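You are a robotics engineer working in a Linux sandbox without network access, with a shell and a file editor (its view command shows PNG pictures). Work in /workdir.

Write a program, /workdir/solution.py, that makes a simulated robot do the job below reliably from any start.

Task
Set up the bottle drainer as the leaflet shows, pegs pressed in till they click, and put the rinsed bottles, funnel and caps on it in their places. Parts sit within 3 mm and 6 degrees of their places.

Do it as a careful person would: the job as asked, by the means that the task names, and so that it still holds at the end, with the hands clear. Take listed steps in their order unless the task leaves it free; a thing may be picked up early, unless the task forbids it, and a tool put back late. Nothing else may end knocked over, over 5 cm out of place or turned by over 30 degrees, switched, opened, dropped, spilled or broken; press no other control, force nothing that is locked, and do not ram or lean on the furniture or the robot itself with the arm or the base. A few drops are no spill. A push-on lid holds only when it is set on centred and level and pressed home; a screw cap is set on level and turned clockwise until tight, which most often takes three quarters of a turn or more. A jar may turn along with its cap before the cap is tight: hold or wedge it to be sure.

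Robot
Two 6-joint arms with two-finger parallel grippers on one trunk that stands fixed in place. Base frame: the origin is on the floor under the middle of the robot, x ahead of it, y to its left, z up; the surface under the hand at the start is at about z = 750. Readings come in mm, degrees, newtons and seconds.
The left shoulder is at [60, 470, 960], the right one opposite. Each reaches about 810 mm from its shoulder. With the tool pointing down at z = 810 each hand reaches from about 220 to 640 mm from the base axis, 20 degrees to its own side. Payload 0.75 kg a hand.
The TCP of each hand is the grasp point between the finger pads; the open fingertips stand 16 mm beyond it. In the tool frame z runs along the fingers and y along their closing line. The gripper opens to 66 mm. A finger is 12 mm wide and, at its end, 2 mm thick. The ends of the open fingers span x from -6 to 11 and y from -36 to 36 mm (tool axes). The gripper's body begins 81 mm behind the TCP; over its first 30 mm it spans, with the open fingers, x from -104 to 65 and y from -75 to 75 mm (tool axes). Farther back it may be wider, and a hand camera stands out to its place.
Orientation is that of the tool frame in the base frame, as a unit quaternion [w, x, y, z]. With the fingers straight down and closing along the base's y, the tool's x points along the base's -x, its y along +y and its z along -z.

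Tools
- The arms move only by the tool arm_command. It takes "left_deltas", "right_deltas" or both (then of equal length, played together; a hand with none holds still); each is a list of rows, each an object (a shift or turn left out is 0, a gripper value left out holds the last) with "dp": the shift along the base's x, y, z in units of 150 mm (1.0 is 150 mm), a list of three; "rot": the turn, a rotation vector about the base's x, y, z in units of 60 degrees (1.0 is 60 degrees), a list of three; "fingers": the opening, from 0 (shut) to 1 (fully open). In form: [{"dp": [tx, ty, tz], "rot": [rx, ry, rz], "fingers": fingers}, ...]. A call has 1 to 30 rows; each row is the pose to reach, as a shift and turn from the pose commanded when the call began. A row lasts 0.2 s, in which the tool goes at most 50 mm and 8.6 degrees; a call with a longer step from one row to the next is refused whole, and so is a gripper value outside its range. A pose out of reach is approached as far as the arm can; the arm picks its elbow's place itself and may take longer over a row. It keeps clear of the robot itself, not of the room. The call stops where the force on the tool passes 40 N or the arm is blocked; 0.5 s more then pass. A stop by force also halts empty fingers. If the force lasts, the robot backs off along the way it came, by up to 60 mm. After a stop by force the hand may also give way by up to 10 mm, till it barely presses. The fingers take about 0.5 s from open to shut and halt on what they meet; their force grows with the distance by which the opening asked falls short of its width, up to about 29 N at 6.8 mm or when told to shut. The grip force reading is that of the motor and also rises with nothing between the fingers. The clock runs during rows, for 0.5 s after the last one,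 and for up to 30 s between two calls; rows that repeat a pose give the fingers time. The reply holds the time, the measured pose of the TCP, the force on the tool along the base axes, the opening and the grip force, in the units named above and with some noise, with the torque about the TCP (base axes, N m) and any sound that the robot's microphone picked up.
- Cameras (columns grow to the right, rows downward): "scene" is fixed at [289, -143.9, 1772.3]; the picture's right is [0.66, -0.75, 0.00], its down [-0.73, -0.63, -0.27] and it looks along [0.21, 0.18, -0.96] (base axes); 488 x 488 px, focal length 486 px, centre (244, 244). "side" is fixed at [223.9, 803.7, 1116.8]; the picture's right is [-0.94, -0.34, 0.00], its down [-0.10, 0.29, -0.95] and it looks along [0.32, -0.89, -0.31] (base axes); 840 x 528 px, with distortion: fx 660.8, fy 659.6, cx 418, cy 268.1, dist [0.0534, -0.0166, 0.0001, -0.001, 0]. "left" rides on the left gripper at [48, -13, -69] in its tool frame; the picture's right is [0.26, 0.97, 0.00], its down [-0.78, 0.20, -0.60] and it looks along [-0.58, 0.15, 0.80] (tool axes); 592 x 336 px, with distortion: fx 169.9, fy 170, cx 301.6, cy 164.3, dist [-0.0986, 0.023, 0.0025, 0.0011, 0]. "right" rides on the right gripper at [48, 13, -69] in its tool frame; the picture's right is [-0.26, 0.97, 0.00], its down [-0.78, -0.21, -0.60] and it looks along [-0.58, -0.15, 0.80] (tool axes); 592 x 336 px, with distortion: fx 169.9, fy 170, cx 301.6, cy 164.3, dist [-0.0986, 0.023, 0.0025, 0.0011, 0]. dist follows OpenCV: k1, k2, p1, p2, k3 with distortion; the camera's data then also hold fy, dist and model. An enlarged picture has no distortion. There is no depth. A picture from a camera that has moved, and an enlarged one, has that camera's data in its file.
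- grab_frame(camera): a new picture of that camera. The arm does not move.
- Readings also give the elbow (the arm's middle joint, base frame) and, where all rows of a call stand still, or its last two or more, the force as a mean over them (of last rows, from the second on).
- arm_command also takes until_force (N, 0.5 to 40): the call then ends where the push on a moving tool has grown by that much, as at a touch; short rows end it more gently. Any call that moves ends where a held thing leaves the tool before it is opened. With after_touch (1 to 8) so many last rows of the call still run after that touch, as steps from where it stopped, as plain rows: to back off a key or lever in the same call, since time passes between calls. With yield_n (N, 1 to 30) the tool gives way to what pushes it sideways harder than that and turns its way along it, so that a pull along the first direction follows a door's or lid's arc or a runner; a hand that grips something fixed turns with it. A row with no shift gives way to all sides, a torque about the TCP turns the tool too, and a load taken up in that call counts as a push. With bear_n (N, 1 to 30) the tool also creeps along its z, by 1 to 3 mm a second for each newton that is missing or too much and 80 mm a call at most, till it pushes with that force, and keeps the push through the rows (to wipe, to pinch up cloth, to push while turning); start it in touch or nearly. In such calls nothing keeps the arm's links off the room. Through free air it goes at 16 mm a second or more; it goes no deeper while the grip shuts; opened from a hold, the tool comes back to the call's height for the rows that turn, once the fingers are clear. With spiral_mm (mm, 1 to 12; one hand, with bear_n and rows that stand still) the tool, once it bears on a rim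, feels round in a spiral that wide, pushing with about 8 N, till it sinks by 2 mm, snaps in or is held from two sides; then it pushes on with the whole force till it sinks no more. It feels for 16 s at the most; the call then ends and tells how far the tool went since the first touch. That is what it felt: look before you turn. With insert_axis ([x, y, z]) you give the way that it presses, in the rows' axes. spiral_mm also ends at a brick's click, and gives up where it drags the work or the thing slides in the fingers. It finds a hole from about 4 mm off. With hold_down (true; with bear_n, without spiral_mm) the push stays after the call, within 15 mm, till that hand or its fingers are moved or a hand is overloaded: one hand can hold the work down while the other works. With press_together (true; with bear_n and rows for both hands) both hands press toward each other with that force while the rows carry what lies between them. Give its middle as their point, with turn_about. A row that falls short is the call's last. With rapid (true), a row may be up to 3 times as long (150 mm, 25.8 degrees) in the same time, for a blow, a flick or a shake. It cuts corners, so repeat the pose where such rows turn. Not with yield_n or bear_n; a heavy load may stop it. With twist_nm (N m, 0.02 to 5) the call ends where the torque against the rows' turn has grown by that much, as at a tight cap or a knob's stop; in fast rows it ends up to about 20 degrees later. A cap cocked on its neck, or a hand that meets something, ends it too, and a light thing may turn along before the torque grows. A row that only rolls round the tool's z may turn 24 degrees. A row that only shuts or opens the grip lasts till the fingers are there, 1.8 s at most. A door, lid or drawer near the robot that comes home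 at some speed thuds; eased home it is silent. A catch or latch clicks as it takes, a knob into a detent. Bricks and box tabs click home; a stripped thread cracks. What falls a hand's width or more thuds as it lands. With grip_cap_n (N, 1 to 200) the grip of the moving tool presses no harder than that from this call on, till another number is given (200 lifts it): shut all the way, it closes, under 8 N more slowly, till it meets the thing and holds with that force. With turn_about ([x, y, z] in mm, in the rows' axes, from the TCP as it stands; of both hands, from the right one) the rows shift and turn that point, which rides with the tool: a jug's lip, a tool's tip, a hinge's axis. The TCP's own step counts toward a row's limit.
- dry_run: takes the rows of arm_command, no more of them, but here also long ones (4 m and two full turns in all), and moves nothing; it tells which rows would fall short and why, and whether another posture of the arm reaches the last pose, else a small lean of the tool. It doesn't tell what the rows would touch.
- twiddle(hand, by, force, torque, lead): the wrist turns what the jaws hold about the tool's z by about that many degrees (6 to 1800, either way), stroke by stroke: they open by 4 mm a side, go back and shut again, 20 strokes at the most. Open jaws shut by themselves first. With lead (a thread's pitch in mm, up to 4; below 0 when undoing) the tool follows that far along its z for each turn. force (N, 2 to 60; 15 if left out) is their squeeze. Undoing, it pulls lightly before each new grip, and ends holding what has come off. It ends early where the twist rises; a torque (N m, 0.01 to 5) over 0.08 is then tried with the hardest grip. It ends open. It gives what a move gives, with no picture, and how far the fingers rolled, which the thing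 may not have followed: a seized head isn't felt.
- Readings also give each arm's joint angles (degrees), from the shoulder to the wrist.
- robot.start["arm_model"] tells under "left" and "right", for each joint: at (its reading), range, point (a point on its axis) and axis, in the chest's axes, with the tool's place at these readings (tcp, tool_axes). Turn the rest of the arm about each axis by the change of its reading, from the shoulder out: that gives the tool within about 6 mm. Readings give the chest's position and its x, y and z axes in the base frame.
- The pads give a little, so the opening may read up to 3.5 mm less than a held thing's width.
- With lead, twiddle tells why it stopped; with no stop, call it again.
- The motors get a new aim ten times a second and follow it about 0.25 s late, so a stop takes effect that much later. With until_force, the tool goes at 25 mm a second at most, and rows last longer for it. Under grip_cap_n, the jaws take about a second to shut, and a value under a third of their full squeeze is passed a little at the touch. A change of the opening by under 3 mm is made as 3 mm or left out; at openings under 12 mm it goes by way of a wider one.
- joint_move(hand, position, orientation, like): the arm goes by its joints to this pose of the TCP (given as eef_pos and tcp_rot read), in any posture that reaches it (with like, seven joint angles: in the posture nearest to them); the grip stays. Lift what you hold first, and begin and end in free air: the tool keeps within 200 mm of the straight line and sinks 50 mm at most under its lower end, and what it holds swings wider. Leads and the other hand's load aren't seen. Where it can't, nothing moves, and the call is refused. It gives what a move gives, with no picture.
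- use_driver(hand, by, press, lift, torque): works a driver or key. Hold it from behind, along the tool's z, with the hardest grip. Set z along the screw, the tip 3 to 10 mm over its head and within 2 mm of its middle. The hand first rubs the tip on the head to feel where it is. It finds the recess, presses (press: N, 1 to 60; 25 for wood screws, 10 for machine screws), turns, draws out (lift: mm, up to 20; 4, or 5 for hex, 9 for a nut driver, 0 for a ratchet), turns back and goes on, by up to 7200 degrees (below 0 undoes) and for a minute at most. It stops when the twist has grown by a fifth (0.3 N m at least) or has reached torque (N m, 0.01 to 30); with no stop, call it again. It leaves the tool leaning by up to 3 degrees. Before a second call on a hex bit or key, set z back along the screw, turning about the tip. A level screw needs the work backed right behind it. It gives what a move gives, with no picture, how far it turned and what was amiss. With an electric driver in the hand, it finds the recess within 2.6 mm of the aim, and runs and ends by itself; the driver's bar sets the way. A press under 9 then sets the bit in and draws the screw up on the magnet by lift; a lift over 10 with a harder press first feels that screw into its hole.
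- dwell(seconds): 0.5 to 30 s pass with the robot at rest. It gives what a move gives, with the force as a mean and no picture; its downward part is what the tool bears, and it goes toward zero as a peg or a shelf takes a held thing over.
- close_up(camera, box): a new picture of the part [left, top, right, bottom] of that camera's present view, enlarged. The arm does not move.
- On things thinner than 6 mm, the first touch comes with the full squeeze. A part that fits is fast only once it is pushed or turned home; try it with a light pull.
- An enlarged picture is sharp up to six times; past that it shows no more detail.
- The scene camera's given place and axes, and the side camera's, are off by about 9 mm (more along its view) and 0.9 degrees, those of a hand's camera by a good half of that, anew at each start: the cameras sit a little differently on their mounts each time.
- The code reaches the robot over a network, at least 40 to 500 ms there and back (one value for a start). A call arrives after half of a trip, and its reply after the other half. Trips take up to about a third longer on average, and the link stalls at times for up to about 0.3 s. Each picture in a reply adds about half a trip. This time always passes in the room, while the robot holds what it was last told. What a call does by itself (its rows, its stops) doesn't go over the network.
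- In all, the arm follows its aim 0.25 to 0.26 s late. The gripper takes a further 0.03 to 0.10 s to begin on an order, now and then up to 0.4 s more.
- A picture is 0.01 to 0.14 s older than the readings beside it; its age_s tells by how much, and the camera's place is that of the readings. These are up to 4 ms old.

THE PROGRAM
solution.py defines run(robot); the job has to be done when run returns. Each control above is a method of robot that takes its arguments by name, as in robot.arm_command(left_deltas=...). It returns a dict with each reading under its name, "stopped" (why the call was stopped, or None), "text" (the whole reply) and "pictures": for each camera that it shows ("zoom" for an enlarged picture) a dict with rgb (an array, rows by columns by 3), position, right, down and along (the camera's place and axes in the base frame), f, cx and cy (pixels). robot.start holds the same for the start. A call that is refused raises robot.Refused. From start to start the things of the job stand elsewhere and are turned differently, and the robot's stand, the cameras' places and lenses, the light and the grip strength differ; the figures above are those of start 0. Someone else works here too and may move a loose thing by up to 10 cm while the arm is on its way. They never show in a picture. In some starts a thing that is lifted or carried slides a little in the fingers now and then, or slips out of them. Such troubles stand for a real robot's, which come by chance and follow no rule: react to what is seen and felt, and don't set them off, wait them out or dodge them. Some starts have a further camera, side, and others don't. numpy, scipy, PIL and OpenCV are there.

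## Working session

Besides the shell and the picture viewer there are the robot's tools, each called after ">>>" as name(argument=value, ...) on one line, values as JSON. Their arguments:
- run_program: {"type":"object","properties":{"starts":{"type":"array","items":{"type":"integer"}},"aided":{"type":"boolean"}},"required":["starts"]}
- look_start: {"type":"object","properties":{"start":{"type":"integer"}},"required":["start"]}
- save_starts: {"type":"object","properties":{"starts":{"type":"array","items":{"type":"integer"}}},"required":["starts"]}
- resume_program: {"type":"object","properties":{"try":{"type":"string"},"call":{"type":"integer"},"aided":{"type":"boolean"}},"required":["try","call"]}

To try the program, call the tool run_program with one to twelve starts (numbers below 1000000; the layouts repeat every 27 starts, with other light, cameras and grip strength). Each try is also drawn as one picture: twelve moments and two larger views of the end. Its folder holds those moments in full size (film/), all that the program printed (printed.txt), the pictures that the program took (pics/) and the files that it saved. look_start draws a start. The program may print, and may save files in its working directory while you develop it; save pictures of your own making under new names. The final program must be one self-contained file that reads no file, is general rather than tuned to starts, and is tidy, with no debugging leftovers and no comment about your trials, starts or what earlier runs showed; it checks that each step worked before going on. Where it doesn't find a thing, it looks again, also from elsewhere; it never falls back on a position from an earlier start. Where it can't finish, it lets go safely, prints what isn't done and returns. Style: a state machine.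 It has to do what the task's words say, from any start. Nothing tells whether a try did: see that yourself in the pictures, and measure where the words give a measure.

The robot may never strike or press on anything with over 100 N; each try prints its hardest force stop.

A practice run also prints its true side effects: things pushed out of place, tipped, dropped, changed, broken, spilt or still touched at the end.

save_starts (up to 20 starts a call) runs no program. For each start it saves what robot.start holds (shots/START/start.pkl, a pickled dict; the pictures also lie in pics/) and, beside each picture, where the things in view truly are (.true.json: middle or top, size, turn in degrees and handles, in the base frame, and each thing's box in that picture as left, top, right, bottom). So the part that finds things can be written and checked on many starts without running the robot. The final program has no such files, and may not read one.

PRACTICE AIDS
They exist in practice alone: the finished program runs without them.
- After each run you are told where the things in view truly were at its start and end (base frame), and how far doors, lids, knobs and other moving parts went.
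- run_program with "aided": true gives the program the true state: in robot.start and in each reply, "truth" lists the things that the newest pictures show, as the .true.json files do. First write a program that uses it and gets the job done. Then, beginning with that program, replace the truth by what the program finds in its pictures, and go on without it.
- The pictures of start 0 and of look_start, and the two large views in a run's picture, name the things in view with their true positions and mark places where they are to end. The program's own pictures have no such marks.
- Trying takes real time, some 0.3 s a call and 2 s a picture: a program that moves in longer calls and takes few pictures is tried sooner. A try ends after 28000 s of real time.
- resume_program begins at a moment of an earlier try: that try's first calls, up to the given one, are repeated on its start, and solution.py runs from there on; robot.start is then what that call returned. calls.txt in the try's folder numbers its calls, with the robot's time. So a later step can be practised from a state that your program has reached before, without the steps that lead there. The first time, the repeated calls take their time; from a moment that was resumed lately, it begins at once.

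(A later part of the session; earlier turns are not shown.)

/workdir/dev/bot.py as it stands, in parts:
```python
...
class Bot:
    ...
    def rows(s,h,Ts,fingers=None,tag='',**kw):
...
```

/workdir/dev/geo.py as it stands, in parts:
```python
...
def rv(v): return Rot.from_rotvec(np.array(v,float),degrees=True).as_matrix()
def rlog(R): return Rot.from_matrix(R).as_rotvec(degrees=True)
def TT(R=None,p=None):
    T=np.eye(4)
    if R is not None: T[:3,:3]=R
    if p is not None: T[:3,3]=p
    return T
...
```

```bash
cd /workdir; ls dev runs; cat dev/geo.py dev/bot.py dev/exp3.py
```

```text
dev:
008_start13.pkl
008_start22.pkl
an1.py
an2.py
an3.py
an4.py
an5.py
an6.py
base0.py
bot.py
deck.py
exp1.py
exp2.py
exp3.py
geo.py
util.py

runs:
003_start7
004_start7
006_start13
007_start13
007_start22
008_start13
008_start22
009_start13
010_start13
011_start13
import numpy as np, cv2
from scipy.spatial.transform import Rotation as Rot
from scipy.optimize import least_squares
from scipy.ndimage import map_coordinates
def rv(v): return Rot.from_rotvec(np.array(v,float),degrees=True).as_matrix()
def rlog(R): return Rot.from_matrix(R).as_rotvec(degrees=True)
def TT(R=None,p=None):
    T=np.eye(4)
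    if R is not None: T[:3,:3]=R
    if p is not None: T[:3,3]=p
    return T
def inv(T): return TT(T[:3,:3].T,-T[:3,:3].T@T[:3,3])
def ap(T,X): return np.asarray(X,float)@T[:3,:3].T+T[:3,3]
def quatR(q): return Rot.from_quat([q[1],q[2],q[3],q[0]]).as_matrix()
DOWN=np.diag([-1.,1,-1])
class Cam:
    def __init__(s,p):
        s.rgb=p['rgb']; R=np.array([p['right'],p['down'],p['along']]).T
        u,_,vt=np.linalg.svd(R); s.T=TT(u@vt,p['position'])
        s.K=np.array([[p['f'],0,p['cx']],[0,p.get('fy',p['f']),p['cy']],[0,0,1.]])
        s.dist=np.array(p['dist'],float) if 'dist' in p else None
    def pix(s,Xc):
        x=Xc[...,0]/Xc[...,2]; y=Xc[...,1]/Xc[...,2]
        if s.dist is not None:
            k1,k2,p1,p2,k3=s.dist; r=x*x+y*y; g=1+r*(k1+r*(k2+r*k3))
            x,y=x*g+2*p1*x*y+p2*(r+2*x*x),y*g+p1*(r+2*y*y)+2*p2*x*y
        return np.stack([s.K[0,0]*x+s.K[0,2]-.5,s.K[1,1]*y+s.K[1,2]-.5],-1)
    def proj(s,X,T=None): return s.pix(ap(inv(s.T if T is None else T),X))
    def ray(s,uv):
        uv=np.asarray(uv,float)+.5; sh=uv.shape[:-1]
        n=cv2.undistortPointsIter(uv.reshape(-1,1,2),s.K,s.dist,None,None,(3,30,1e-9)).reshape(sh+(2,))
        return np.concatenate([n,np.ones(sh+(1,))],-1)
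    def onz(s,uv,z,T=None):
        T=s.T if T is None else T
        d=s.ray(uv)@T[:3,:3].T
        return T[:3,3]+d*((z-T[2,3])/d[...,2])[...,None]
    def ortho(s,F,xs,ys,z=0,T=None):
        X,Y=np.meshgrid(xs,ys,indexing='ij')
        uv=s.proj(ap(F,np.stack([X,Y,np.full_like(X,z)],-1)),T).astype(np.float32)
        return cv2.remap(s.rgb,uv[...,0],uv[...,1],cv2.INTER_CUBIC)
SH={'left':np.array([60,470,960.]),'right':np.array([60,-470,960.])}
def Rx(a): return rv([a,0,0])
def Ry(a): return rv([0,a,0])
def Rz(a): return rv([0,0,a])
def fk(h,q,frames=False):
    s=-1 if h=='left' else 1
    T1=TT(Rz(s*q[0]),SH[h]); T2=T1@TT(Ry(q[1])); T3=T2@TT(Ry(q[2]),[59.55,0,300])
    T4=T3@TT(Rz(s*q[3]),[0,0,200]); T5=T4@TT(Ry(q[4]),[0,0,100]); T6=T5@TT(Rz(s*q[5]),[0,0,199.74])
    return [T1,T2,T3,T4,T5,T6] if frames else T6
def ik(h,T,like):
    s=-1 if h=='left' else 1
    w=T[:3,3]-199.74*T[:3,2]-SH[h]; r=np.hypot(w[0],w[1]); d=np.linalg.norm(w); L1=np.hypot(59.55,300); L2=300
    c=(d*d-L1*L1-L2*L2)/(2*L1*L2)
    if abs(c)>1: return None
    e=np.arccos(c); a=np.arctan2(r,w[2])-np.arctan2(L2*np.sin(e),L1+L2*c); o=np.arctan2(59.55,300)
    q0=np.degrees(np.arctan2(w[1],w[0])); q1=np.degrees(a-o); q2=np.degrees(e+o)
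    M=(Rz(q0)@Ry(q1+q2)).T@T[:3,:3]
    a,b,c=Rot.from_matrix(M).as_euler('ZYZ',degrees=True)
    best=None
    for a_,b_,c_ in((a,b,c),(a+180,-b,c+180)):
        q=np.array([s*q0,q1,q2,s*a_,b_,s*c_]); q=like+(q-like+180)%360-180
        if best is None or np.abs(q-like).sum()<np.abs(best-like).sum(): best=q
    return best
def rq(r,h): return np.array(r[h+'_joint angles'])[[0,1,3,4,5,6]]
def rT(r,h): return TT(quatR(r[h+'_tcp_rot']),r[h+'_eef_pos'])
import pickle, time
class Bot:
    def __init__(s,robot):
        s.r=robot; s.last=robot.start; s.log=[]; s.moves=[]
        s.cmd={h:TT(DOWN,s.last[h+'_eef_pos']) for h in SH}
        s.qc={h:ik(h,s.cmd[h],rq(s.last,h)) for h in SH}
    def T(s,h): return rT(s.last,h)
    def q(s,h): return ik(h,s.T(h),rq(s.last,h))
    def rows(s,h,Ts,fingers=None,tag='',**kw):
        for k in range(0,len(Ts),30):
            C=s.cmd[h]; rows=[]
            for T in Ts[k:k+30]:
                d={'dp':list((T[:3,3]-C[:3,3])/150),'rot':list(rlog(T[:3,:3]@C[:3,:3].T)/60)}
                if fingers is not None: d['fingers']=fingers
                rows.append(d)
                q=ik(h,T,s.qc[h])
                if q is not None: s.qc[h]=q
            s.last=s.r.arm_command(**{h+'_deltas':rows},**kw)
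            s.cmd[h]=T
            s.moves.append(dict(h=h,tag=tag,cmd=T,qc=s.qc[h].copy(),read={k:v for k,v in s.last.items() if k not in('pictures','truth')}))
            if s.last['stopped']: print('STOPPED',s.last['stopped']); break
        return s.last
    def goto(s,h,T,hold=0,speed=40,n=None,**kw):
        C=s.cmd[h]; dp=T[:3,3]-C[:3,3]; rot=rlog(T[:3,:3]@C[:3,:3].T)
        n=n or int(max(1,np.ceil(np.linalg.norm(dp)/speed),np.ceil(np.linalg.norm(rot)/8)))
        return s.rows(h,[TT(rv(rot*i/n)@C[:3,:3],C[:3,3]+dp*i/n) for i in list(range(1,n+1))+[n]*hold],**kw)
    def gotoq(s,h,q,hold=0,speed=40,n=None,**kw):
        q0=s.qc[h].copy(); n=n or 1
        while True:
            Ts=[fk(h,q0+(q-q0)*i/n) for i in range(n+1)]
            if all(np.linalg.norm(a[:3,3]-b[:3,3])<speed and np.linalg.norm(rlog(a[:3,:3]@b[:3,:3].T))<8 for a,b in zip(Ts,Ts[1:])): break
            n+=1
        return s.rows(h,Ts[1:]+Ts[-1:]*hold,**kw)
    def snap(s,cam,tag,box=None):
        if box is not None:
            H,W=s.r.start['pictures'][cam]['rgb'].shape[:2]; box=np.array(box,float)
            box[[0,2]]+=max(0,-box[0])-max(0,box[2]-W); box[[1,3]]+=max(0,-box[1])-max(0,box[3]-H); box=np.clip(box,0,[W,H,W,H])
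        r=s.r.grab_frame(camera=cam) if box is None else s.r.close_up(camera=cam,box=[float(b) for b in box])
        p=r['pictures'][cam if box is None else 'zoom']
        s.log.append(dict(tag=tag,cam=cam,pic=p,read={k:v for k,v in s.last.items() if k not in('pictures','text','arm_model','truth')},qc={h:s.qc[h].copy() for h in SH},truth=r.get('truth')))
        return p
    def dump(s): pickle.dump(dict(log=s.log,start=s.r.start,moves=s.moves),open('log.pkl','wb'))
def run(robot):
    np.set_printoptions(precision=2,suppress=True,linewidth=150)
    b=Bot(robot); rng=np.random.default_rng(0); h='right'
    b.goto('left',TT(DOWN,[250,600,1100]))
    for R,P in((Rz(50)@Ry(-45)@DOWN,[470,20,900]),(Rz(0)@Ry(-55)@DOWN,[470,-90,940])):
        b.goto(h,TT(R,np.array(P)+[0,0,60]))
        def Q(T): return ik(h,T,b.qc[h])
        def cyc(prof,T):
            q=Q(T); up=Q(TT(None,[0,0,30])@T)-q; sg=np.where(abs(up)>.3,np.sign(up),1); B=sg*[1.2,3.5,1.5,1.5,1.5,1.5]
            if prof==0: W=[B,B,B/2,0*B,0*B,0*B]
            if prof==1: W=[B,B]+[B*k/6 for k in(5,4,3,2,1,0,0,0)]
            if prof==2: W=[up*1.4,up*1.4,up*.7,0*B,0*B,0*B]
            if prof==3: W=[B*(-.75)**k for k in range(8)]+[0*B]*2
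            if prof==4: W=[B*1.5,B*1.5,0*B,0*B,0*B]
            if prof==5:
                B[1]=0; D=np.zeros(6); D[1]=sg[1]*3.5; W=[D*max(0,1-k/7)+B*.6*(-.8)**k for k in range(10)]+[0*B]*2
            b.rows(h,[fk(h,q+w) for w in W])
        for prof in range(6):
            E=[];E2=[];E3=[]
            for k in range(8):
                T=TT(R,np.array(P)+rng.uniform(-2,2,3)); cyc(prof,T)
                e=lambda T: np.r_[b.T(h)[:3,3]-T[:3,3],rlog(b.T(h)[:3,:3]@T[:3,:3].T),b.q(h)-b.qc[h]]
                E.append(e(T)); b.rows(h,[T]); E2.append(e(T)-E[-1])
                T=TT(None,[0,0,-10])@T; b.rows(h,[T]*3); E3.append(e(T)-E[-1])
            print('prof',prof,'mean',np.mean(E,0),'\n   sd',np.std(E,0),'\n   drift',np.sqrt(np.mean(np.square(E2),0))[:3],'desc',np.mean(E3,0)[:3],np.std(E3,0)[:3])
    T=TT(Rz(50)@Ry(-45)@DOWN,[470,20,960]); x=Rot.from_matrix(T[:3,:3]).as_quat(); q=ik(h,T,b.qc[h])
    r=robot.joint_move(hand=h,position=list(T[:3,3]),orientation=[x[3],x[0],x[1],x[2]],like=list(np.insert(q,2,0))); print(b.last['time'],q,r['text'])
    b.dump()
```

```bash
cd /workdir; cat dev/deck.py dev/util.py dev/an2.py; cat dev/an4.py
```

```text
HOLES=np.array([[x,y,0.] for x in(58,-8) for y in(82,0,-82)])
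LINES=[s*y for s in(1,-1) for y in(27.8,41,54.2)]
def deck_samples():
    P=[];N=[];W=[]
    for c in HOLES:
        for a in np.arange(16)*np.pi/8:
            n=np.array([np.cos(a),np.sin(a),0]); P.append(c+9.1*n); N.append(n); W.append(2.2)
    for y in LINES:
        for x in np.linspace(-32,80,12): P.append([x,y,0]); N.append([0,1,0]); W.append(4)
    return np.array(P),np.array(N,float),np.array(W)
DP,DN,DW=deck_samples()
def deck_template(xs,ys):
    X,Y=np.meshgrid(xs,ys,indexing='ij'); im=np.ones(X.shape,np.float32)
    for c in HOLES:
        r=np.hypot(X-c[0],Y-c[1]); im[(r<4.4)]=.35; im[(r>8)&(r<10.2)]=.4
    for y in LINES: im[(abs(Y-y)<2)&(X>-39)&(X<87)]=.65
    return im
def pose_of(v): return TT(rv(v[3:]),v[:3])
def red(cam): return cam.rgb.astype(np.float32)@np.array([.6,.3,.1],np.float32)
def coarse(cam,T,span=60):
    g=red(cam); xs=np.arange(-50-span,95+span,1.); ys=np.arange(-105-span,105+span,1.)
    X,Y=np.meshgrid(xs,ys,indexing='ij'); Xc=ap(inv(T),np.stack([X,Y,0*X],-1)); Xc[...,2]=np.maximum(Xc[...,2],1)
    uv=cam.pix(Xc).astype(np.float32)
    o=cv2.remap(g,uv[...,0],uv[...,1],cv2.INTER_LINEAR)
    bg=cv2.morphologyEx(o,cv2.MORPH_CLOSE,np.ones((13,13))); d=np.clip((bg-o)/(bg+20),0,.5)*(bg>.5*np.percentile(bg,95))
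    d=cv2.GaussianBlur(d.astype(np.float32),(0,0),1.5)
    t=1-deck_template(np.arange(-14,15.),np.arange(-14,15.)+0)[...]*0
    r=np.hypot(*np.mgrid[-15:16,-15:16]); t=cv2.GaussianBlur((((r<4.4)|((r>8)&(r<10.2)))).astype(np.float32),(0,0),1.9)
    m=cv2.matchTemplate(d,t,cv2.TM_CCOEFF_NORMED); m*=cv2.matchTemplate(d,t,cv2.TM_CCOEFF)>3
    pk=np.argwhere((m==cv2.dilate(m,np.ones((9,9))))&(m>.55)); C=np.array([[xs[i+15],ys[j+15]] for i,j in pk])
    if len(C)<4: return None
    c=C[:,0]+1j*C[:,1]; H=HOLES[:,0]+1j*HOLES[:,1]; best=(0,)
    for a in range(len(c)):
        for b in range(len(c)):
            for i in range(6):
                for j in range(i):
                    if a==b: continue
                    k=(c[a]-c[b])/(H[i]-H[j])
                    if abs(k-1)>.2: continue
                    pr=c[a]+k*(H-H[i]); D=abs(pr[:,None]-c[None]); e=D.min(1)
                    sc=np.sum(np.maximum(0,1-(e/14)**2))-abs(pr-H).mean()/200
                    if sc>best[0]: best=(sc,D.argmin(1),e<12)
    if best[0]<3 or best[2].sum()<4: return None
    uv=cam.proj(np.c_[C[best[1]],np.zeros(6)][best[2]],T); P=HOLES[best[2]]
    f=lambda v: np.r_[(cam.proj(P,T@pose_of(v))-uv).ravel(),v/30]
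    return T@pose_of(least_squares(f,np.zeros(6)).x)
def ridges(cam,T,g,reach):
    o=np.arange(-reach-5,reach+5.01,.25); P=DP[:,None]+o[None,:,None]*DN[:,None]
    uv=cam.proj(P,T); ok=(uv>1).all((1,2))&(uv[...,0]<g.shape[1]-2).all(1)&(uv[...,1]<g.shape[0]-2).all(1)
    v=map_coordinates(g,[uv[...,1],uv[...,0]],order=1)
    off=np.zeros(len(DP))
    for w in(2.2,4):
        i=np.flatnonzero(DW==w); k=int(round((w/2+1.6)*4)); vv=cv2.GaussianBlur(v[i].astype(np.float32),(9,1),2)
        n=int(reach*4); c=len(o)//2; idx=np.arange(c-n,c+n+1)
        s=(vv[:,idx-k]+vv[:,idx+k])/2-vv[:,idx]; j=np.clip(s.argmax(1),1,len(idx)-2); r=np.arange(len(i))
        a,b,cc=s[r,j-1],s[r,j],s[r,j+1]; off[i]=o[idx[j]]+.25*np.clip((a-cc)/(2*(a-2*b+cc)-1e-6),-1,1)
        lo,hi=vv[r,idx[j]-k],vv[r,idx[j]+k]
        ok[i]&=(b>.06*(lo+hi)/2)&(abs(lo-hi)<.9*b)&(s.argmax(1)==j)&(np.minimum(lo,hi)>.45*np.percentile(v,90))
    return ok,off
def deck_fit(cam,T):
    g=red(cam)
    for reach in(2.5,1.5,1.5):
        ok,off=ridges(cam,T,g,reach)
        if ok.sum()<30: return None
        P=DP[ok]; tang=np.cross([0,0,1],DN[ok]); uv=cam.proj(P+off[ok,None]*DN[ok],T)
        t=cam.proj(P+tang,T)-cam.proj(P,T); n=t[:,::-1]*[1,-1]/np.linalg.norm(t,axis=1)[:,None]
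        f=lambda v: ((cam.proj(P,T@pose_of(v))-uv)*n).sum(1)
        r=least_squares(f,np.zeros(6),loss='cauchy',f_scale=.3); T=T@pose_of(r.x)
    e=f(r.x); J=r.jac
    return dict(T=T,n=ok.sum(),rms=np.median(abs(e))*1.48,sd=np.sqrt(np.diag(np.linalg.inv(J.T@J)))*np.median(abs(e))*1.48,P=P,uv=uv,nrm=n,ok=ok)
import pickle, json, numpy as np, cv2, glob, os
def load(s): return pickle.load(open(f'/workdir/shots/{s}/start.pkl','rb'))
def truth(s):
    out=[]
    for f in sorted(glob.glob(f'/workdir/shots/{s}/pics/*.true.json')):
        for t in json.load(open(f))['things']:
            if not any(o['name']==t['name'] and o['centre']==t['centre'] for o in out): out.append(t)
    return out
def save(p,rgb): cv2.imwrite(p,cv2.cvtColor(np.ascontiguousarray(rgb),cv2.COLOR_RGB2BGR))
def tile(ims,n):
    h=max(i.shape[0] for i in ims); w=max(i.shape[1] for i in ims)
    rows=(len(ims)+n-1)//n
    o=np.zeros((rows*h,n*w,3),np.uint8)
    for k,i in enumerate(ims): o[k//n*h:k//n*h+i.shape[0],k%n*w:k%n*w+i.shape[1]]=i
    return o
from util import *; from geo import *
exec(open('deck.py').read())
np.set_printoptions(precision=2,suppress=True,linewidth=200)
def axes(h,q):
    Fs=fk(h,q,True); s=-1 if h=='left' else 1
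    A=np.array([F[:3,2]*s if j in(0,3,5) else F[:3,1] for j,F in enumerate(Fs)])
    P=np.array([F[:3,3] for F in Fs]); P[5]=P[4]
    return Fs,A,P
def grav(h,q):
    Fs,A,P=axes(h,q)
    ms=[(1,ap(Fs[1],[20,0,200]),.8),(2,ap(Fs[2],[0,0,105]),.3),(3,ap(Fs[3],[0,0,50]),.4),(4,ap(Fs[4],[0,0,45]),.1),(5,ap(Fs[5],[-5,0,-90]),.6)]
    return np.array([sum(np.cross((c-P[j])/1000,[0,0,-9.81*m])@A[j] for k,c,m in ms if k>=j) for j in range(6)])
def model(v,h,o):
    q=o['q']; qq=q+v[:6]+v[6:12]*o['tau']+v[24:30]*o['dir']
    return pose_of(v[18:24]*[1,1,1,1,1,1])@fk(h,qq)@pose_of(v[12:18])@inv(fk(h,q))@o['Tc']
if __name__=='__main__':
  for run in('008_start13','008_start22'):
    O=pickle.load(open(run+'.pkl','rb'))
    for h in('right','left'):
        S=[o for o in O if o['cam']==h and o['fit']['n']>60 and o['fit']['rms']<.2]
        for o in S:
            r=rq(o['read'],h); o['q']=(r+ik(h,rT(o['read'],h),r))/2; o['tau']=grav(h,o['q']); o['c']=Cam(o['pic']); o['dir']=np.zeros(6)
            f=o['fit']; e=lambda v:((o['c'].proj(f['P'],f['T']@pose_of(v))-f['uv'])*f['nrm']).sum(1)
            J=np.array([(e(np.eye(6)[i]*.01)-e(np.zeros(6)))/.01 for i in range(6)]).T
            C=np.linalg.inv(J.T@J)*.2**2+np.diag([.3]*3+[.06]*3)**2; o['W']=np.linalg.cholesky(np.linalg.inv(C)).T
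        def err(v,o):
            D=inv(o['F']@o['fit']['T'])@model(v,h,o); return np.r_[D[:3,3],rlog(D[:3,:3])]
        for name,sd in(('joints',[5]*6+[1e-4]*6+[6]*3+[1]*3+[1]*3+[.01,.01,.1]+[1e-4]*6),('flex',[5]*6+[1]*6+[6]*3+[1]*3+[1]*3+[.01,.01,.1]+[1e-4]*6),('flex+base',[5]*6+[1]*6+[6]*3+[5]*3+[50]*3+[3]*3+[1e-4]*6)):
            sd=np.array(sd)
            r=least_squares(lambda x:np.r_[np.concatenate([o['W']@err(x*sd,o) for o in S]),x],np.zeros(30),loss='soft_l1',f_scale=2); v=r.x*sd
            E=np.array([err(v,o) for o in S]); Wn=np.array([o['W']@err(v,o) for o in S])
            print(run,h,len(S),name,'chi %.2f'%np.sqrt((Wn**2).mean()),'mad',np.median(abs(E),0)*1.48,'\n   dq',v[:6],'flex',v[6:12],'cam',v[12:18],'base',v[18:24])
from an2 import *
for run in('008_start13','008_start22'):
    O=pickle.load(open(run+'.pkl','rb'))
    S=[o for o in O if o['cam']!='scene' and o['fit']['n']>60 and o['fit']['rms']<.2]
    for o in S:
        h=o['cam']; r=rq(o['read'],h); o['q']=(r+ik(h,rT(o['read'],h),r))/2; o['tau']=grav(h,o['q']); o['c']=Cam(o['pic'])
        f=o['fit']; e=lambda v:((o['c'].proj(f['P'],f['T']@pose_of(v))-f['uv'])*f['nrm']).sum(1)
        J=np.array([(e(np.eye(6)[i]*.01)-e(np.zeros(6)))/.01 for i in range(6)]).T
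        C=np.linalg.inv(J.T@J)*.15**2+np.diag([.15]*3+[.03]*3)**2; o['W']=np.linalg.cholesky(np.linalg.inv(C)).T
        o['M']=inv(fk(h,o['q']))@o['Tc']
        o['M2']=inv(rT(o['read'],h))@o['Tc']
    Mm={h:np.mean([o['M2'] for o in S if o['cam']==h],0) for h in SH}
    for h in SH: print('mount scatter',np.std([o['M2'][:3,3] for o in S if o['cam']==h],0), np.std([o['M'][:3,3] for o in S if o['cam']==h],0))
    def err(v,o):
        h=o['cam']; a=v[:21] if h=='left' else v[21:42]; g=v[42:]
        Tc=TT(None,a[18:21])@fk(h,o['q']+a[:6]+a[6:12]*o['tau'])@pose_of(a[12:18])@o['M']
        Tf=o['fit']['T'].copy(); Tf[:3,3]*=1+g[4]/100
        D=inv(o['F']@TT(Rz(g[3]),g[:3])@Tf)@Tc; return np.r_[D[:3,3],rlog(D[:3,:3])]
    for name,fl,bs in(('joints',1e-4,1e-4),('flex',1,1e-4),('base',1e-4,5),('both',1,5)):
        sd=np.array(([5]*6+[fl]*6+[6]*3+[.7]*3+[bs]*3)*2+[5,5,5,2,1])
        r=least_squares(lambda x:np.r_[np.concatenate([o['W']@err(x*sd,o) for o in S]),x],np.zeros(47),loss='soft_l1',f_scale=2); v=r.x*sd
        print(run,name,'cost %.1f'%r.cost,len(S)*6,'deck',v[42:])
        for a in(v[:21],v[21:42]): print('   dq',a[:6],'flex',a[6:12],'cam',a[12:18],'base',a[18:21])
```

View /workdir/start0/pics/000_scene.png

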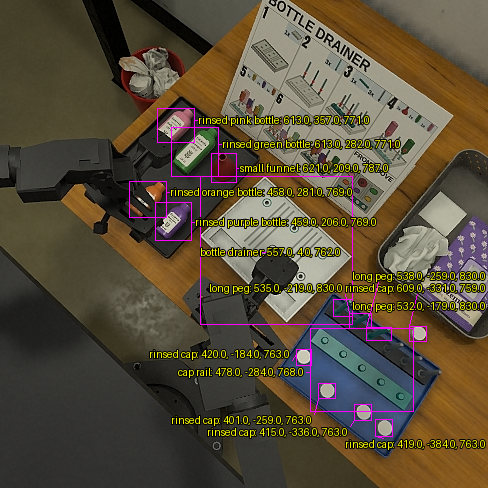

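View /workdir/start0/pics/000_side.png

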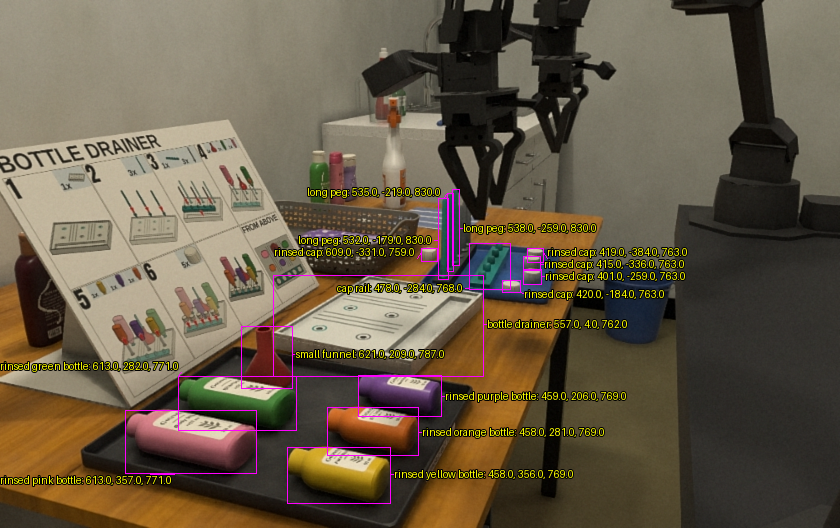

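```bash
cd /workdir; python - <<'E'
import re
s=open('dev/bot.py').read()
s=s.replace("""    def rows(s,h,Ts,fingers=None,tag='',**kw):
""","""    def rows(s,h,Ts,fingers=None,tag='',**kw):
        out=[]; C=s.cmd[h]
        for T in Ts:
            dp=T[:3,3]-C[:3,3]; rot=rlog(T[:3,:3]@C[:3,:3].T); n=int(max(1,np.ceil(np.linalg.norm(dp)/48),np.ceil(np.linalg.norm(rot)/8.3)))
            out+=[TT(rv(rot*i/n)@C[:3,:3],C[:3,3]+dp*i/n) for i in range(1,n+1)]; C=T
        Ts=out
""")
open('dev/bot.py','w').write(s)
E
cat dev/geo.py dev/bot.py dev/exp3.py > solution.py; ls v | head -80
```

```text
a.png
b.png
scenes0.png
scenes1.png
scenes2.png
```

>>> run_program(starts=[13])

```text
start 13: the program ran to its end; ended at 436 s after 292 calls; force stops 0; side effects: none; picture: runs/012_start13/film.png
truly, at the start (base frame, mm): bottle drainer middle [427.0, -9.0, 762.0], turned -93.0 degrees; cap rail middle [366.0, -294.0, 768.0], turned -90.0 degrees; rinsed pink bottle middle [462.0, 368.0, 771.0], turned -93.0 degrees; rinsed cap middle [300.0, -198.0, 763.0], turned -90.0 degrees; rinsed green bottle middle [458.0, 293.0, 771.0], turned -93.0 degrees; rinsed cap middle [300.0, -246.0, 763.0], turned -90.0 degrees; rinsed orange bottle middle [303.0, 301.0, 769.0], turned -93.0 degrees; rinsed cap middle [300.0, -294.0, 763.0], turned -90.0 degrees; rinsed purple bottle middle [300.0, 226.0, 769.0], turned -93.0 degrees; rinsed cap middle [300.0, -342.0, 763.0], turned -90.0 degrees; rinsed yellow bottle middle [307.0, 376.0, 769.0], turned -93.0 degrees; rinsed cap middle [300.0, -390.0, 763.0], turned -90.0 degrees; small funnel middle [462.0, 219.0, 787.0], turned -93.0 degrees; long peg middle [428.0, -194.0, 830.0], turned -90.0 degrees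; long peg middle [428.0, -234.0, 830.0], turned -90.0 degrees; long peg middle [428.0, -274.0, 830.0], turned -90.0 degrees
truly, at the end (base frame, mm): bottle drainer middle [427.0, -9.0, 762.0], turned -93.0 degrees; cap rail middle [366.0, -294.0, 768.0], turned -90.0 degrees; rinsed pink bottle middle [462.0, 368.0, 771.0], turned -93.0 degrees; rinsed cap middle [300.0, -198.0, 763.0], turned -90.0 degrees; rinsed green bottle middle [458.0, 293.0, 771.0], turned -93.0 degrees; rinsed cap middle [300.0, -246.0, 763.0], turned -90.0 degrees; rinsed orange bottle middle [303.0, 301.0, 769.0], turned -93.0 degrees; rinsed cap middle [300.0, -294.0, 763.0], turned -90.0 degrees; rinsed purple bottle middle [300.0, 226.0, 769.0], turned -93.0 degrees; rinsed cap middle [300.0, -342.0, 763.0], turned -90.0 degrees; rinsed yellow bottle middle [307.0, 376.0, 769.0], turned -93.0 degrees; rinsed cap middle [300.0, -390.0, 763.0], turned -90.0 degrees; small funnel middle [462.0, 219.0, 787.0], turned -93.0 degrees; long peg middle [428.0, -194.0, 830.0], turned -90.0 degrees; long peg middle [428.0, -234.0, 830.0], turned -90.0 degrees; long peg middle [428.0, -274.0, 830.0], turned -90.0 degrees
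4.95  0.11  0.46  0.46 -0.02 -0.66  0.05  1.79  0.82 -1.71] 
   sd [0.96 1.26 1.5  0.14 0.1  0.14 0.16 0.33 0.35 0.71 0.28 0.81] 
   drift [0.   0.18 0.36] desc [ 0.54 -0.35 -0.15] [0.48 0.44 0.94]
prof 5 mean [-1.5  -1.66  2.86 -0.25  0.52  0.37 -0.16 -0.52  0.08  1.5   0.97 -1.61] 
   sd [0.41 0.6  0.65 0.15 0.13 0.15 0.04 0.06 0.12 0.48 0.12 0.49] 
   drift [0.06 0.06 0.16] desc [0.61 0.51 2.26] [0.28 0.49 0.91]
prof 0 mean [-1.96  0.43  7.01  0.06 -0.    0.34  0.16 -0.9   0.03  0.68  0.16 -1.1 ] 
   sd [0.6  0.65 0.43 0.12 0.07 0.11 0.08 0.11 0.25 0.18 0.18 0.25] 
   drift [0.   0.12 0.32] desc [ 0.17 -0.64 -0.49] [0.37 0.61 0.51]
prof 1 mean [-1.63  0.33  6.71  0.09 -0.01  0.35  0.12 -0.87  0.05  0.61  0.08 -1.03] 
   sd [0.33 0.48 0.43 0.07 0.06 0.07 0.04 0.1  0.18 0.16 0.11 0.22] 
   drift [0.06 0.15 0.29] desc [ 0.24 -0.55 -0.14] [0.22 0.45 0.42]
prof 2 mean [-0.99 -0.44  7.71 -0.03 -0.01  0.18  0.05 -0.91 -0.1   0.8   0.31 -1.33] 
   sd [0.51 0.89 0.33 0.05 0.03 0.1  0.08 0.13 0.19 0.11 0.12 0.15] 
   drift [0.09 0.09 0.3 ] desc [ 0.2  -0.09 -0.38] [0.35 0.61 0.66]
prof 3 mean [-1.37 -1.91 -6.99 -1.24  0.89  0.24 -0.05  0.44  0.22  0.73  0.07 -1.22] 
   sd [0.92 0.48 0.94 0.14 0.08 0.15 0.08 0.16 0.24 0.14 0.15 0.21] 
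   drift [0.09 0.06 0.14] desc [ 0.66  0.73 10.43] [0.47 0.61 0.9 ]
prof 4 mean [-1.71 -0.03  6.99  0.02 -0.07  0.37  0.12 -0.94  0.14  0.52  0.12 -1.02] 
   sd [1.27 1.08 1.01 0.02 0.08 0.09 0.16 0.14 0.34 0.28 0.12 0.44] 
   drift [0.06 0.13 0.28] desc [0.36 0.01 0.12] [0.43 0.61 0.5 ]
prof 5 mean [-1.87 -0.5   5.51 -0.01  0.1   0.35  0.07 -0.88  0.26  0.6   0.01 -0.99] 
   sd [0.43 0.24 1.14 0.18 0.15 0.07 0.07 0.12 0.08 0.2  0.1  0.18] 
   drift [0.06 0.08 0.21] desc [0.36 0.35 1.21] [0.53 0.61 1.03]
434.3 [50.1  31.9  73.96 -0.15 29.14  0.2 ] time: 436.4
left_eef_pos: [248.1, 602.1, 1104.4]
left_tcp_rot: [-0.003, 0.001, 1.0, -0.006]
left_ft_force: [0.5, 0.1, -0.9]
left_wrist_torque: [-0.03, 0.04, 0.03]
left_opening: 65.9
left_finger_force: 0.1
left_joint angles: [-35.5, -23.4, 0.0, 104.7, 0.4, 99.3, -35.5]
left_elbow: [7.0, 432.8, 1258.9]
right_eef_pos: [466.6, 18.1, 950.4]
right_tcp_rot: [0.336, -0.393, 0.841, 0.156]
right_ft_force: [-9.3, -11.4, 0.2]
right_wrist_torque: [-0.11, 0.06, 0.01]
right_opening: 65.9
right_finger_force: 0.1
right_joint angles: [50.3, 32.3, 0.0, 74.5, -0.6, 29.7, 0.6]
right_elbow: [194.1, -308.0, 1182.1]
chest position: [0.1, -0.1, 959.8]
chest axes: [[1.0, 0.0, 0.0], [0.0, 1.0, 0.0], [0.0, 0.0, 1.0]]
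```

```bash
cd /workdir; head -40 runs/012_start13/printed.txt; ls runs/010_start13/pics | head -40
```

```text
prof 0 mean [-2.69  0.29  5.51  0.09  0.43  0.34  0.05 -0.69 -0.01  1.34  0.9  -1.18] 
   sd [1.31 0.9  0.75 0.18 0.13 0.14 0.11 0.27 0.46 0.43 0.26 0.48] 
   drift [0.   0.16 0.3 ] desc [ 0.36 -0.51 -0.14] [0.55 0.57 0.27]
prof 1 mean [-1.89  0.21  5.13  0.04  0.5   0.41 -0.05 -0.55 -0.22  1.7   1.07 -1.62] 
   sd [0.45 0.29 0.23 0.09 0.09 0.09 0.06 0.05 0.12 0.28 0.16 0.31] 
   drift [0.   0.12 0.33] desc [ 0.34 -0.19  0.03] [0.46 0.58 0.54]
prof 2 mean [-0.27 -1.35  5.02 -0.06  0.5   0.29 -0.26 -0.55 -0.23  1.75  1.16 -1.78] 
   sd [0.58 0.63 1.14 0.08 0.05 0.05 0.07 0.11 0.14 0.18 0.19 0.16] 
   drift [0.09 0.08 0.35] desc [-0.19 -0.02 -0.16] [0.34 0.33 0.58]
prof 3 mean [ -1.75  -3.41 -11.06  -1.2    1.34   0.29  -0.25   0.71   0.11   1.53   0.96  -1.63] 
   sd [0.78 0.57 1.29 0.19 0.13 0.16 0.07 0.1  0.21 0.43 0.16 0.49] 
   drift [0.07 0.11 0.15] desc [ 1.14  1.27 11.06] [0.62 0.6  1.17]
prof 4 mean [-2.59  0.09  4.95  0.11  0.46  0.46 -0.02 -0.66  0.05  1.79  0.82 -1.71] 
   sd [0.96 1.26 1.5  0.14 0.1  0.14 0.16 0.33 0.35 0.71 0.28 0.81] 
   drift [0.   0.18 0.36] desc [ 0.54 -0.35 -0.15] [0.48 0.44 0.94]
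prof 5 mean [-1.5  -1.66  2.86 -0.25  0.52  0.37 -0.16 -0.52  0.08  1.5   0.97 -1.61] 
   sd [0.41 0.6  0.65 0.15 0.13 0.15 0.04 0.06 0.12 0.48 0.12 0.49] 
   drift [0.06 0.06 0.16] desc [0.61 0.51 2.26] [0.28 0.49 0.91]
prof 0 mean [-1.96  0.43  7.01  0.06 -0.    0.34  0.16 -0.9   0.03  0.68  0.16 -1.1 ] 
   sd [0.6  0.65 0.43 0.12 0.07 0.11 0.08 0.11 0.25 0.18 0.18 0.25] 
   drift [0.   0.12 0.32] desc [ 0.17 -0.64 -0.49] [0.37 0.61 0.51]
prof 1 mean [-1.63  0.33  6.71  0.09 -0.01  0.35  0.12 -0.87  0.05  0.61  0.08 -1.03] 
   sd [0.33 0.48 0.43 0.07 0.06 0.07 0.04 0.1  0.18 0.16 0.11 0.22] 
   drift [0.06 0.15 0.29] desc [ 0.24 -0.55 -0.14] [0.22 0.45 0.42]
prof 2 mean [-0.99 -0.44  7.71 -0.03 -0.01  0.18  0.05 -0.91 -0.1   0.8   0.31 -1.33] 
   sd [0.51 0.89 0.33 0.05 0.03 0.1  0.08 0.13 0.19 0.11 0.12 0.15] 
   drift [0.09 0.09 0.3 ] desc [ 0.2  -0.09 -0.38] [0.35 0.61 0.66]
prof 3 mean [-1.37 -1.91 -6.99 -1.24  0.89  0.24 -0.05  0.44  0.22  0.73  0.07 -1.22] 
   sd [0.92 0.48 0.94 0.14 0.08 0.15 0.08 0.16 0.24 0.14 0.15 0.21] 
   drift [0.09 0.06 0.14] desc [ 0.66  0.73 10.43] [0.47 0.61 0.9 ]
prof 4 mean [-1.71 -0.03  6.99  0.02 -0.07  0.37  0.12 -0.94  0.14  0.52  0.12 -1.02] 
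   sd [1.27 1.08 1.01 0.02 0.08 0.09 0.16 0.14 0.34 0.28 0.12 0.44] 
   drift [0.06 0.13 0.28] desc [0.36 0.01 0.12] [0.43 0.61 0.5 ]
prof 5 mean [-1.87 -0.5   5.51 -0.01  0.1   0.35  0.07 -0.88  0.26  0.6   0.01 -0.99] 
   sd [0.43 0.24 1.14 0.18 0.15 0.07 0.07 0.12 0.08 0.2  0.1  0.18] 
   drift [0.06 0.08 0.21] desc [0.36 0.35 1.21] [0.53 0.61 1.03]
434.3 [50.1  31.9  73.96 -0.15 29.14  0.2 ] time: 436.4
left_eef_pos: [248.1, 602.1, 1104.4]
left_tcp_rot: [-0.003, 0.001, 1.0, -0.006]
left_ft_force: [0.5, 0.1, -0.9]
000_left.json
000_left.png
000_right.json
000_right.png
000_scene.json
000_scene.png
000_side.json
000_side.png
004_zoom.json
004_zoom.png
005_left.json
005_left.png
007_zoom.json
007_zoom.png
008_left.json
008_left.png
011_zoom.json
011_zoom.png
012_left.json
012_left.png
014_zoom.json
014_zoom.png
015_left.json
015_left.png
018_zoom.json
018_zoom.png
019_zoom.json
019_zoom.png
020_zoom.json
020_zoom.png
021_zoom.json
021_zoom.png
022_zoom.json
022_zoom.png
```

```bash
cd /workdir; for d in runs/008_start13 runs/008_start22 runs/012_start13; do stat -c '%y %n' $d/pics/000_scene.png $d/printed.txt $d/film.png; done
```

```text
1970-01-01 00:00:00.000000000 +0000 runs/008_start13/pics/000_scene.png
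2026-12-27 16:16:26.019685959 +0000 runs/008_start13/printed.txt
1970-01-01 00:00:00.000000000 +0000 runs/008_start13/film.png
1970-01-01 00:00:00.000000000 +0000 runs/008_start22/pics/000_scene.png
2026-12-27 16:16:55.693517675 +0000 runs/008_start22/printed.txt
1970-01-01 00:00:00.000000000 +0000 runs/008_start22/film.png
1970-01-01 00:00:00.000000000 +0000 runs/012_start13/pics/000_scene.png
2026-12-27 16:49:15.101268076 +0000 runs/012_start13/printed.txt
1970-01-01 00:00:00.000000000 +0000 runs/012_start13/film.png
```

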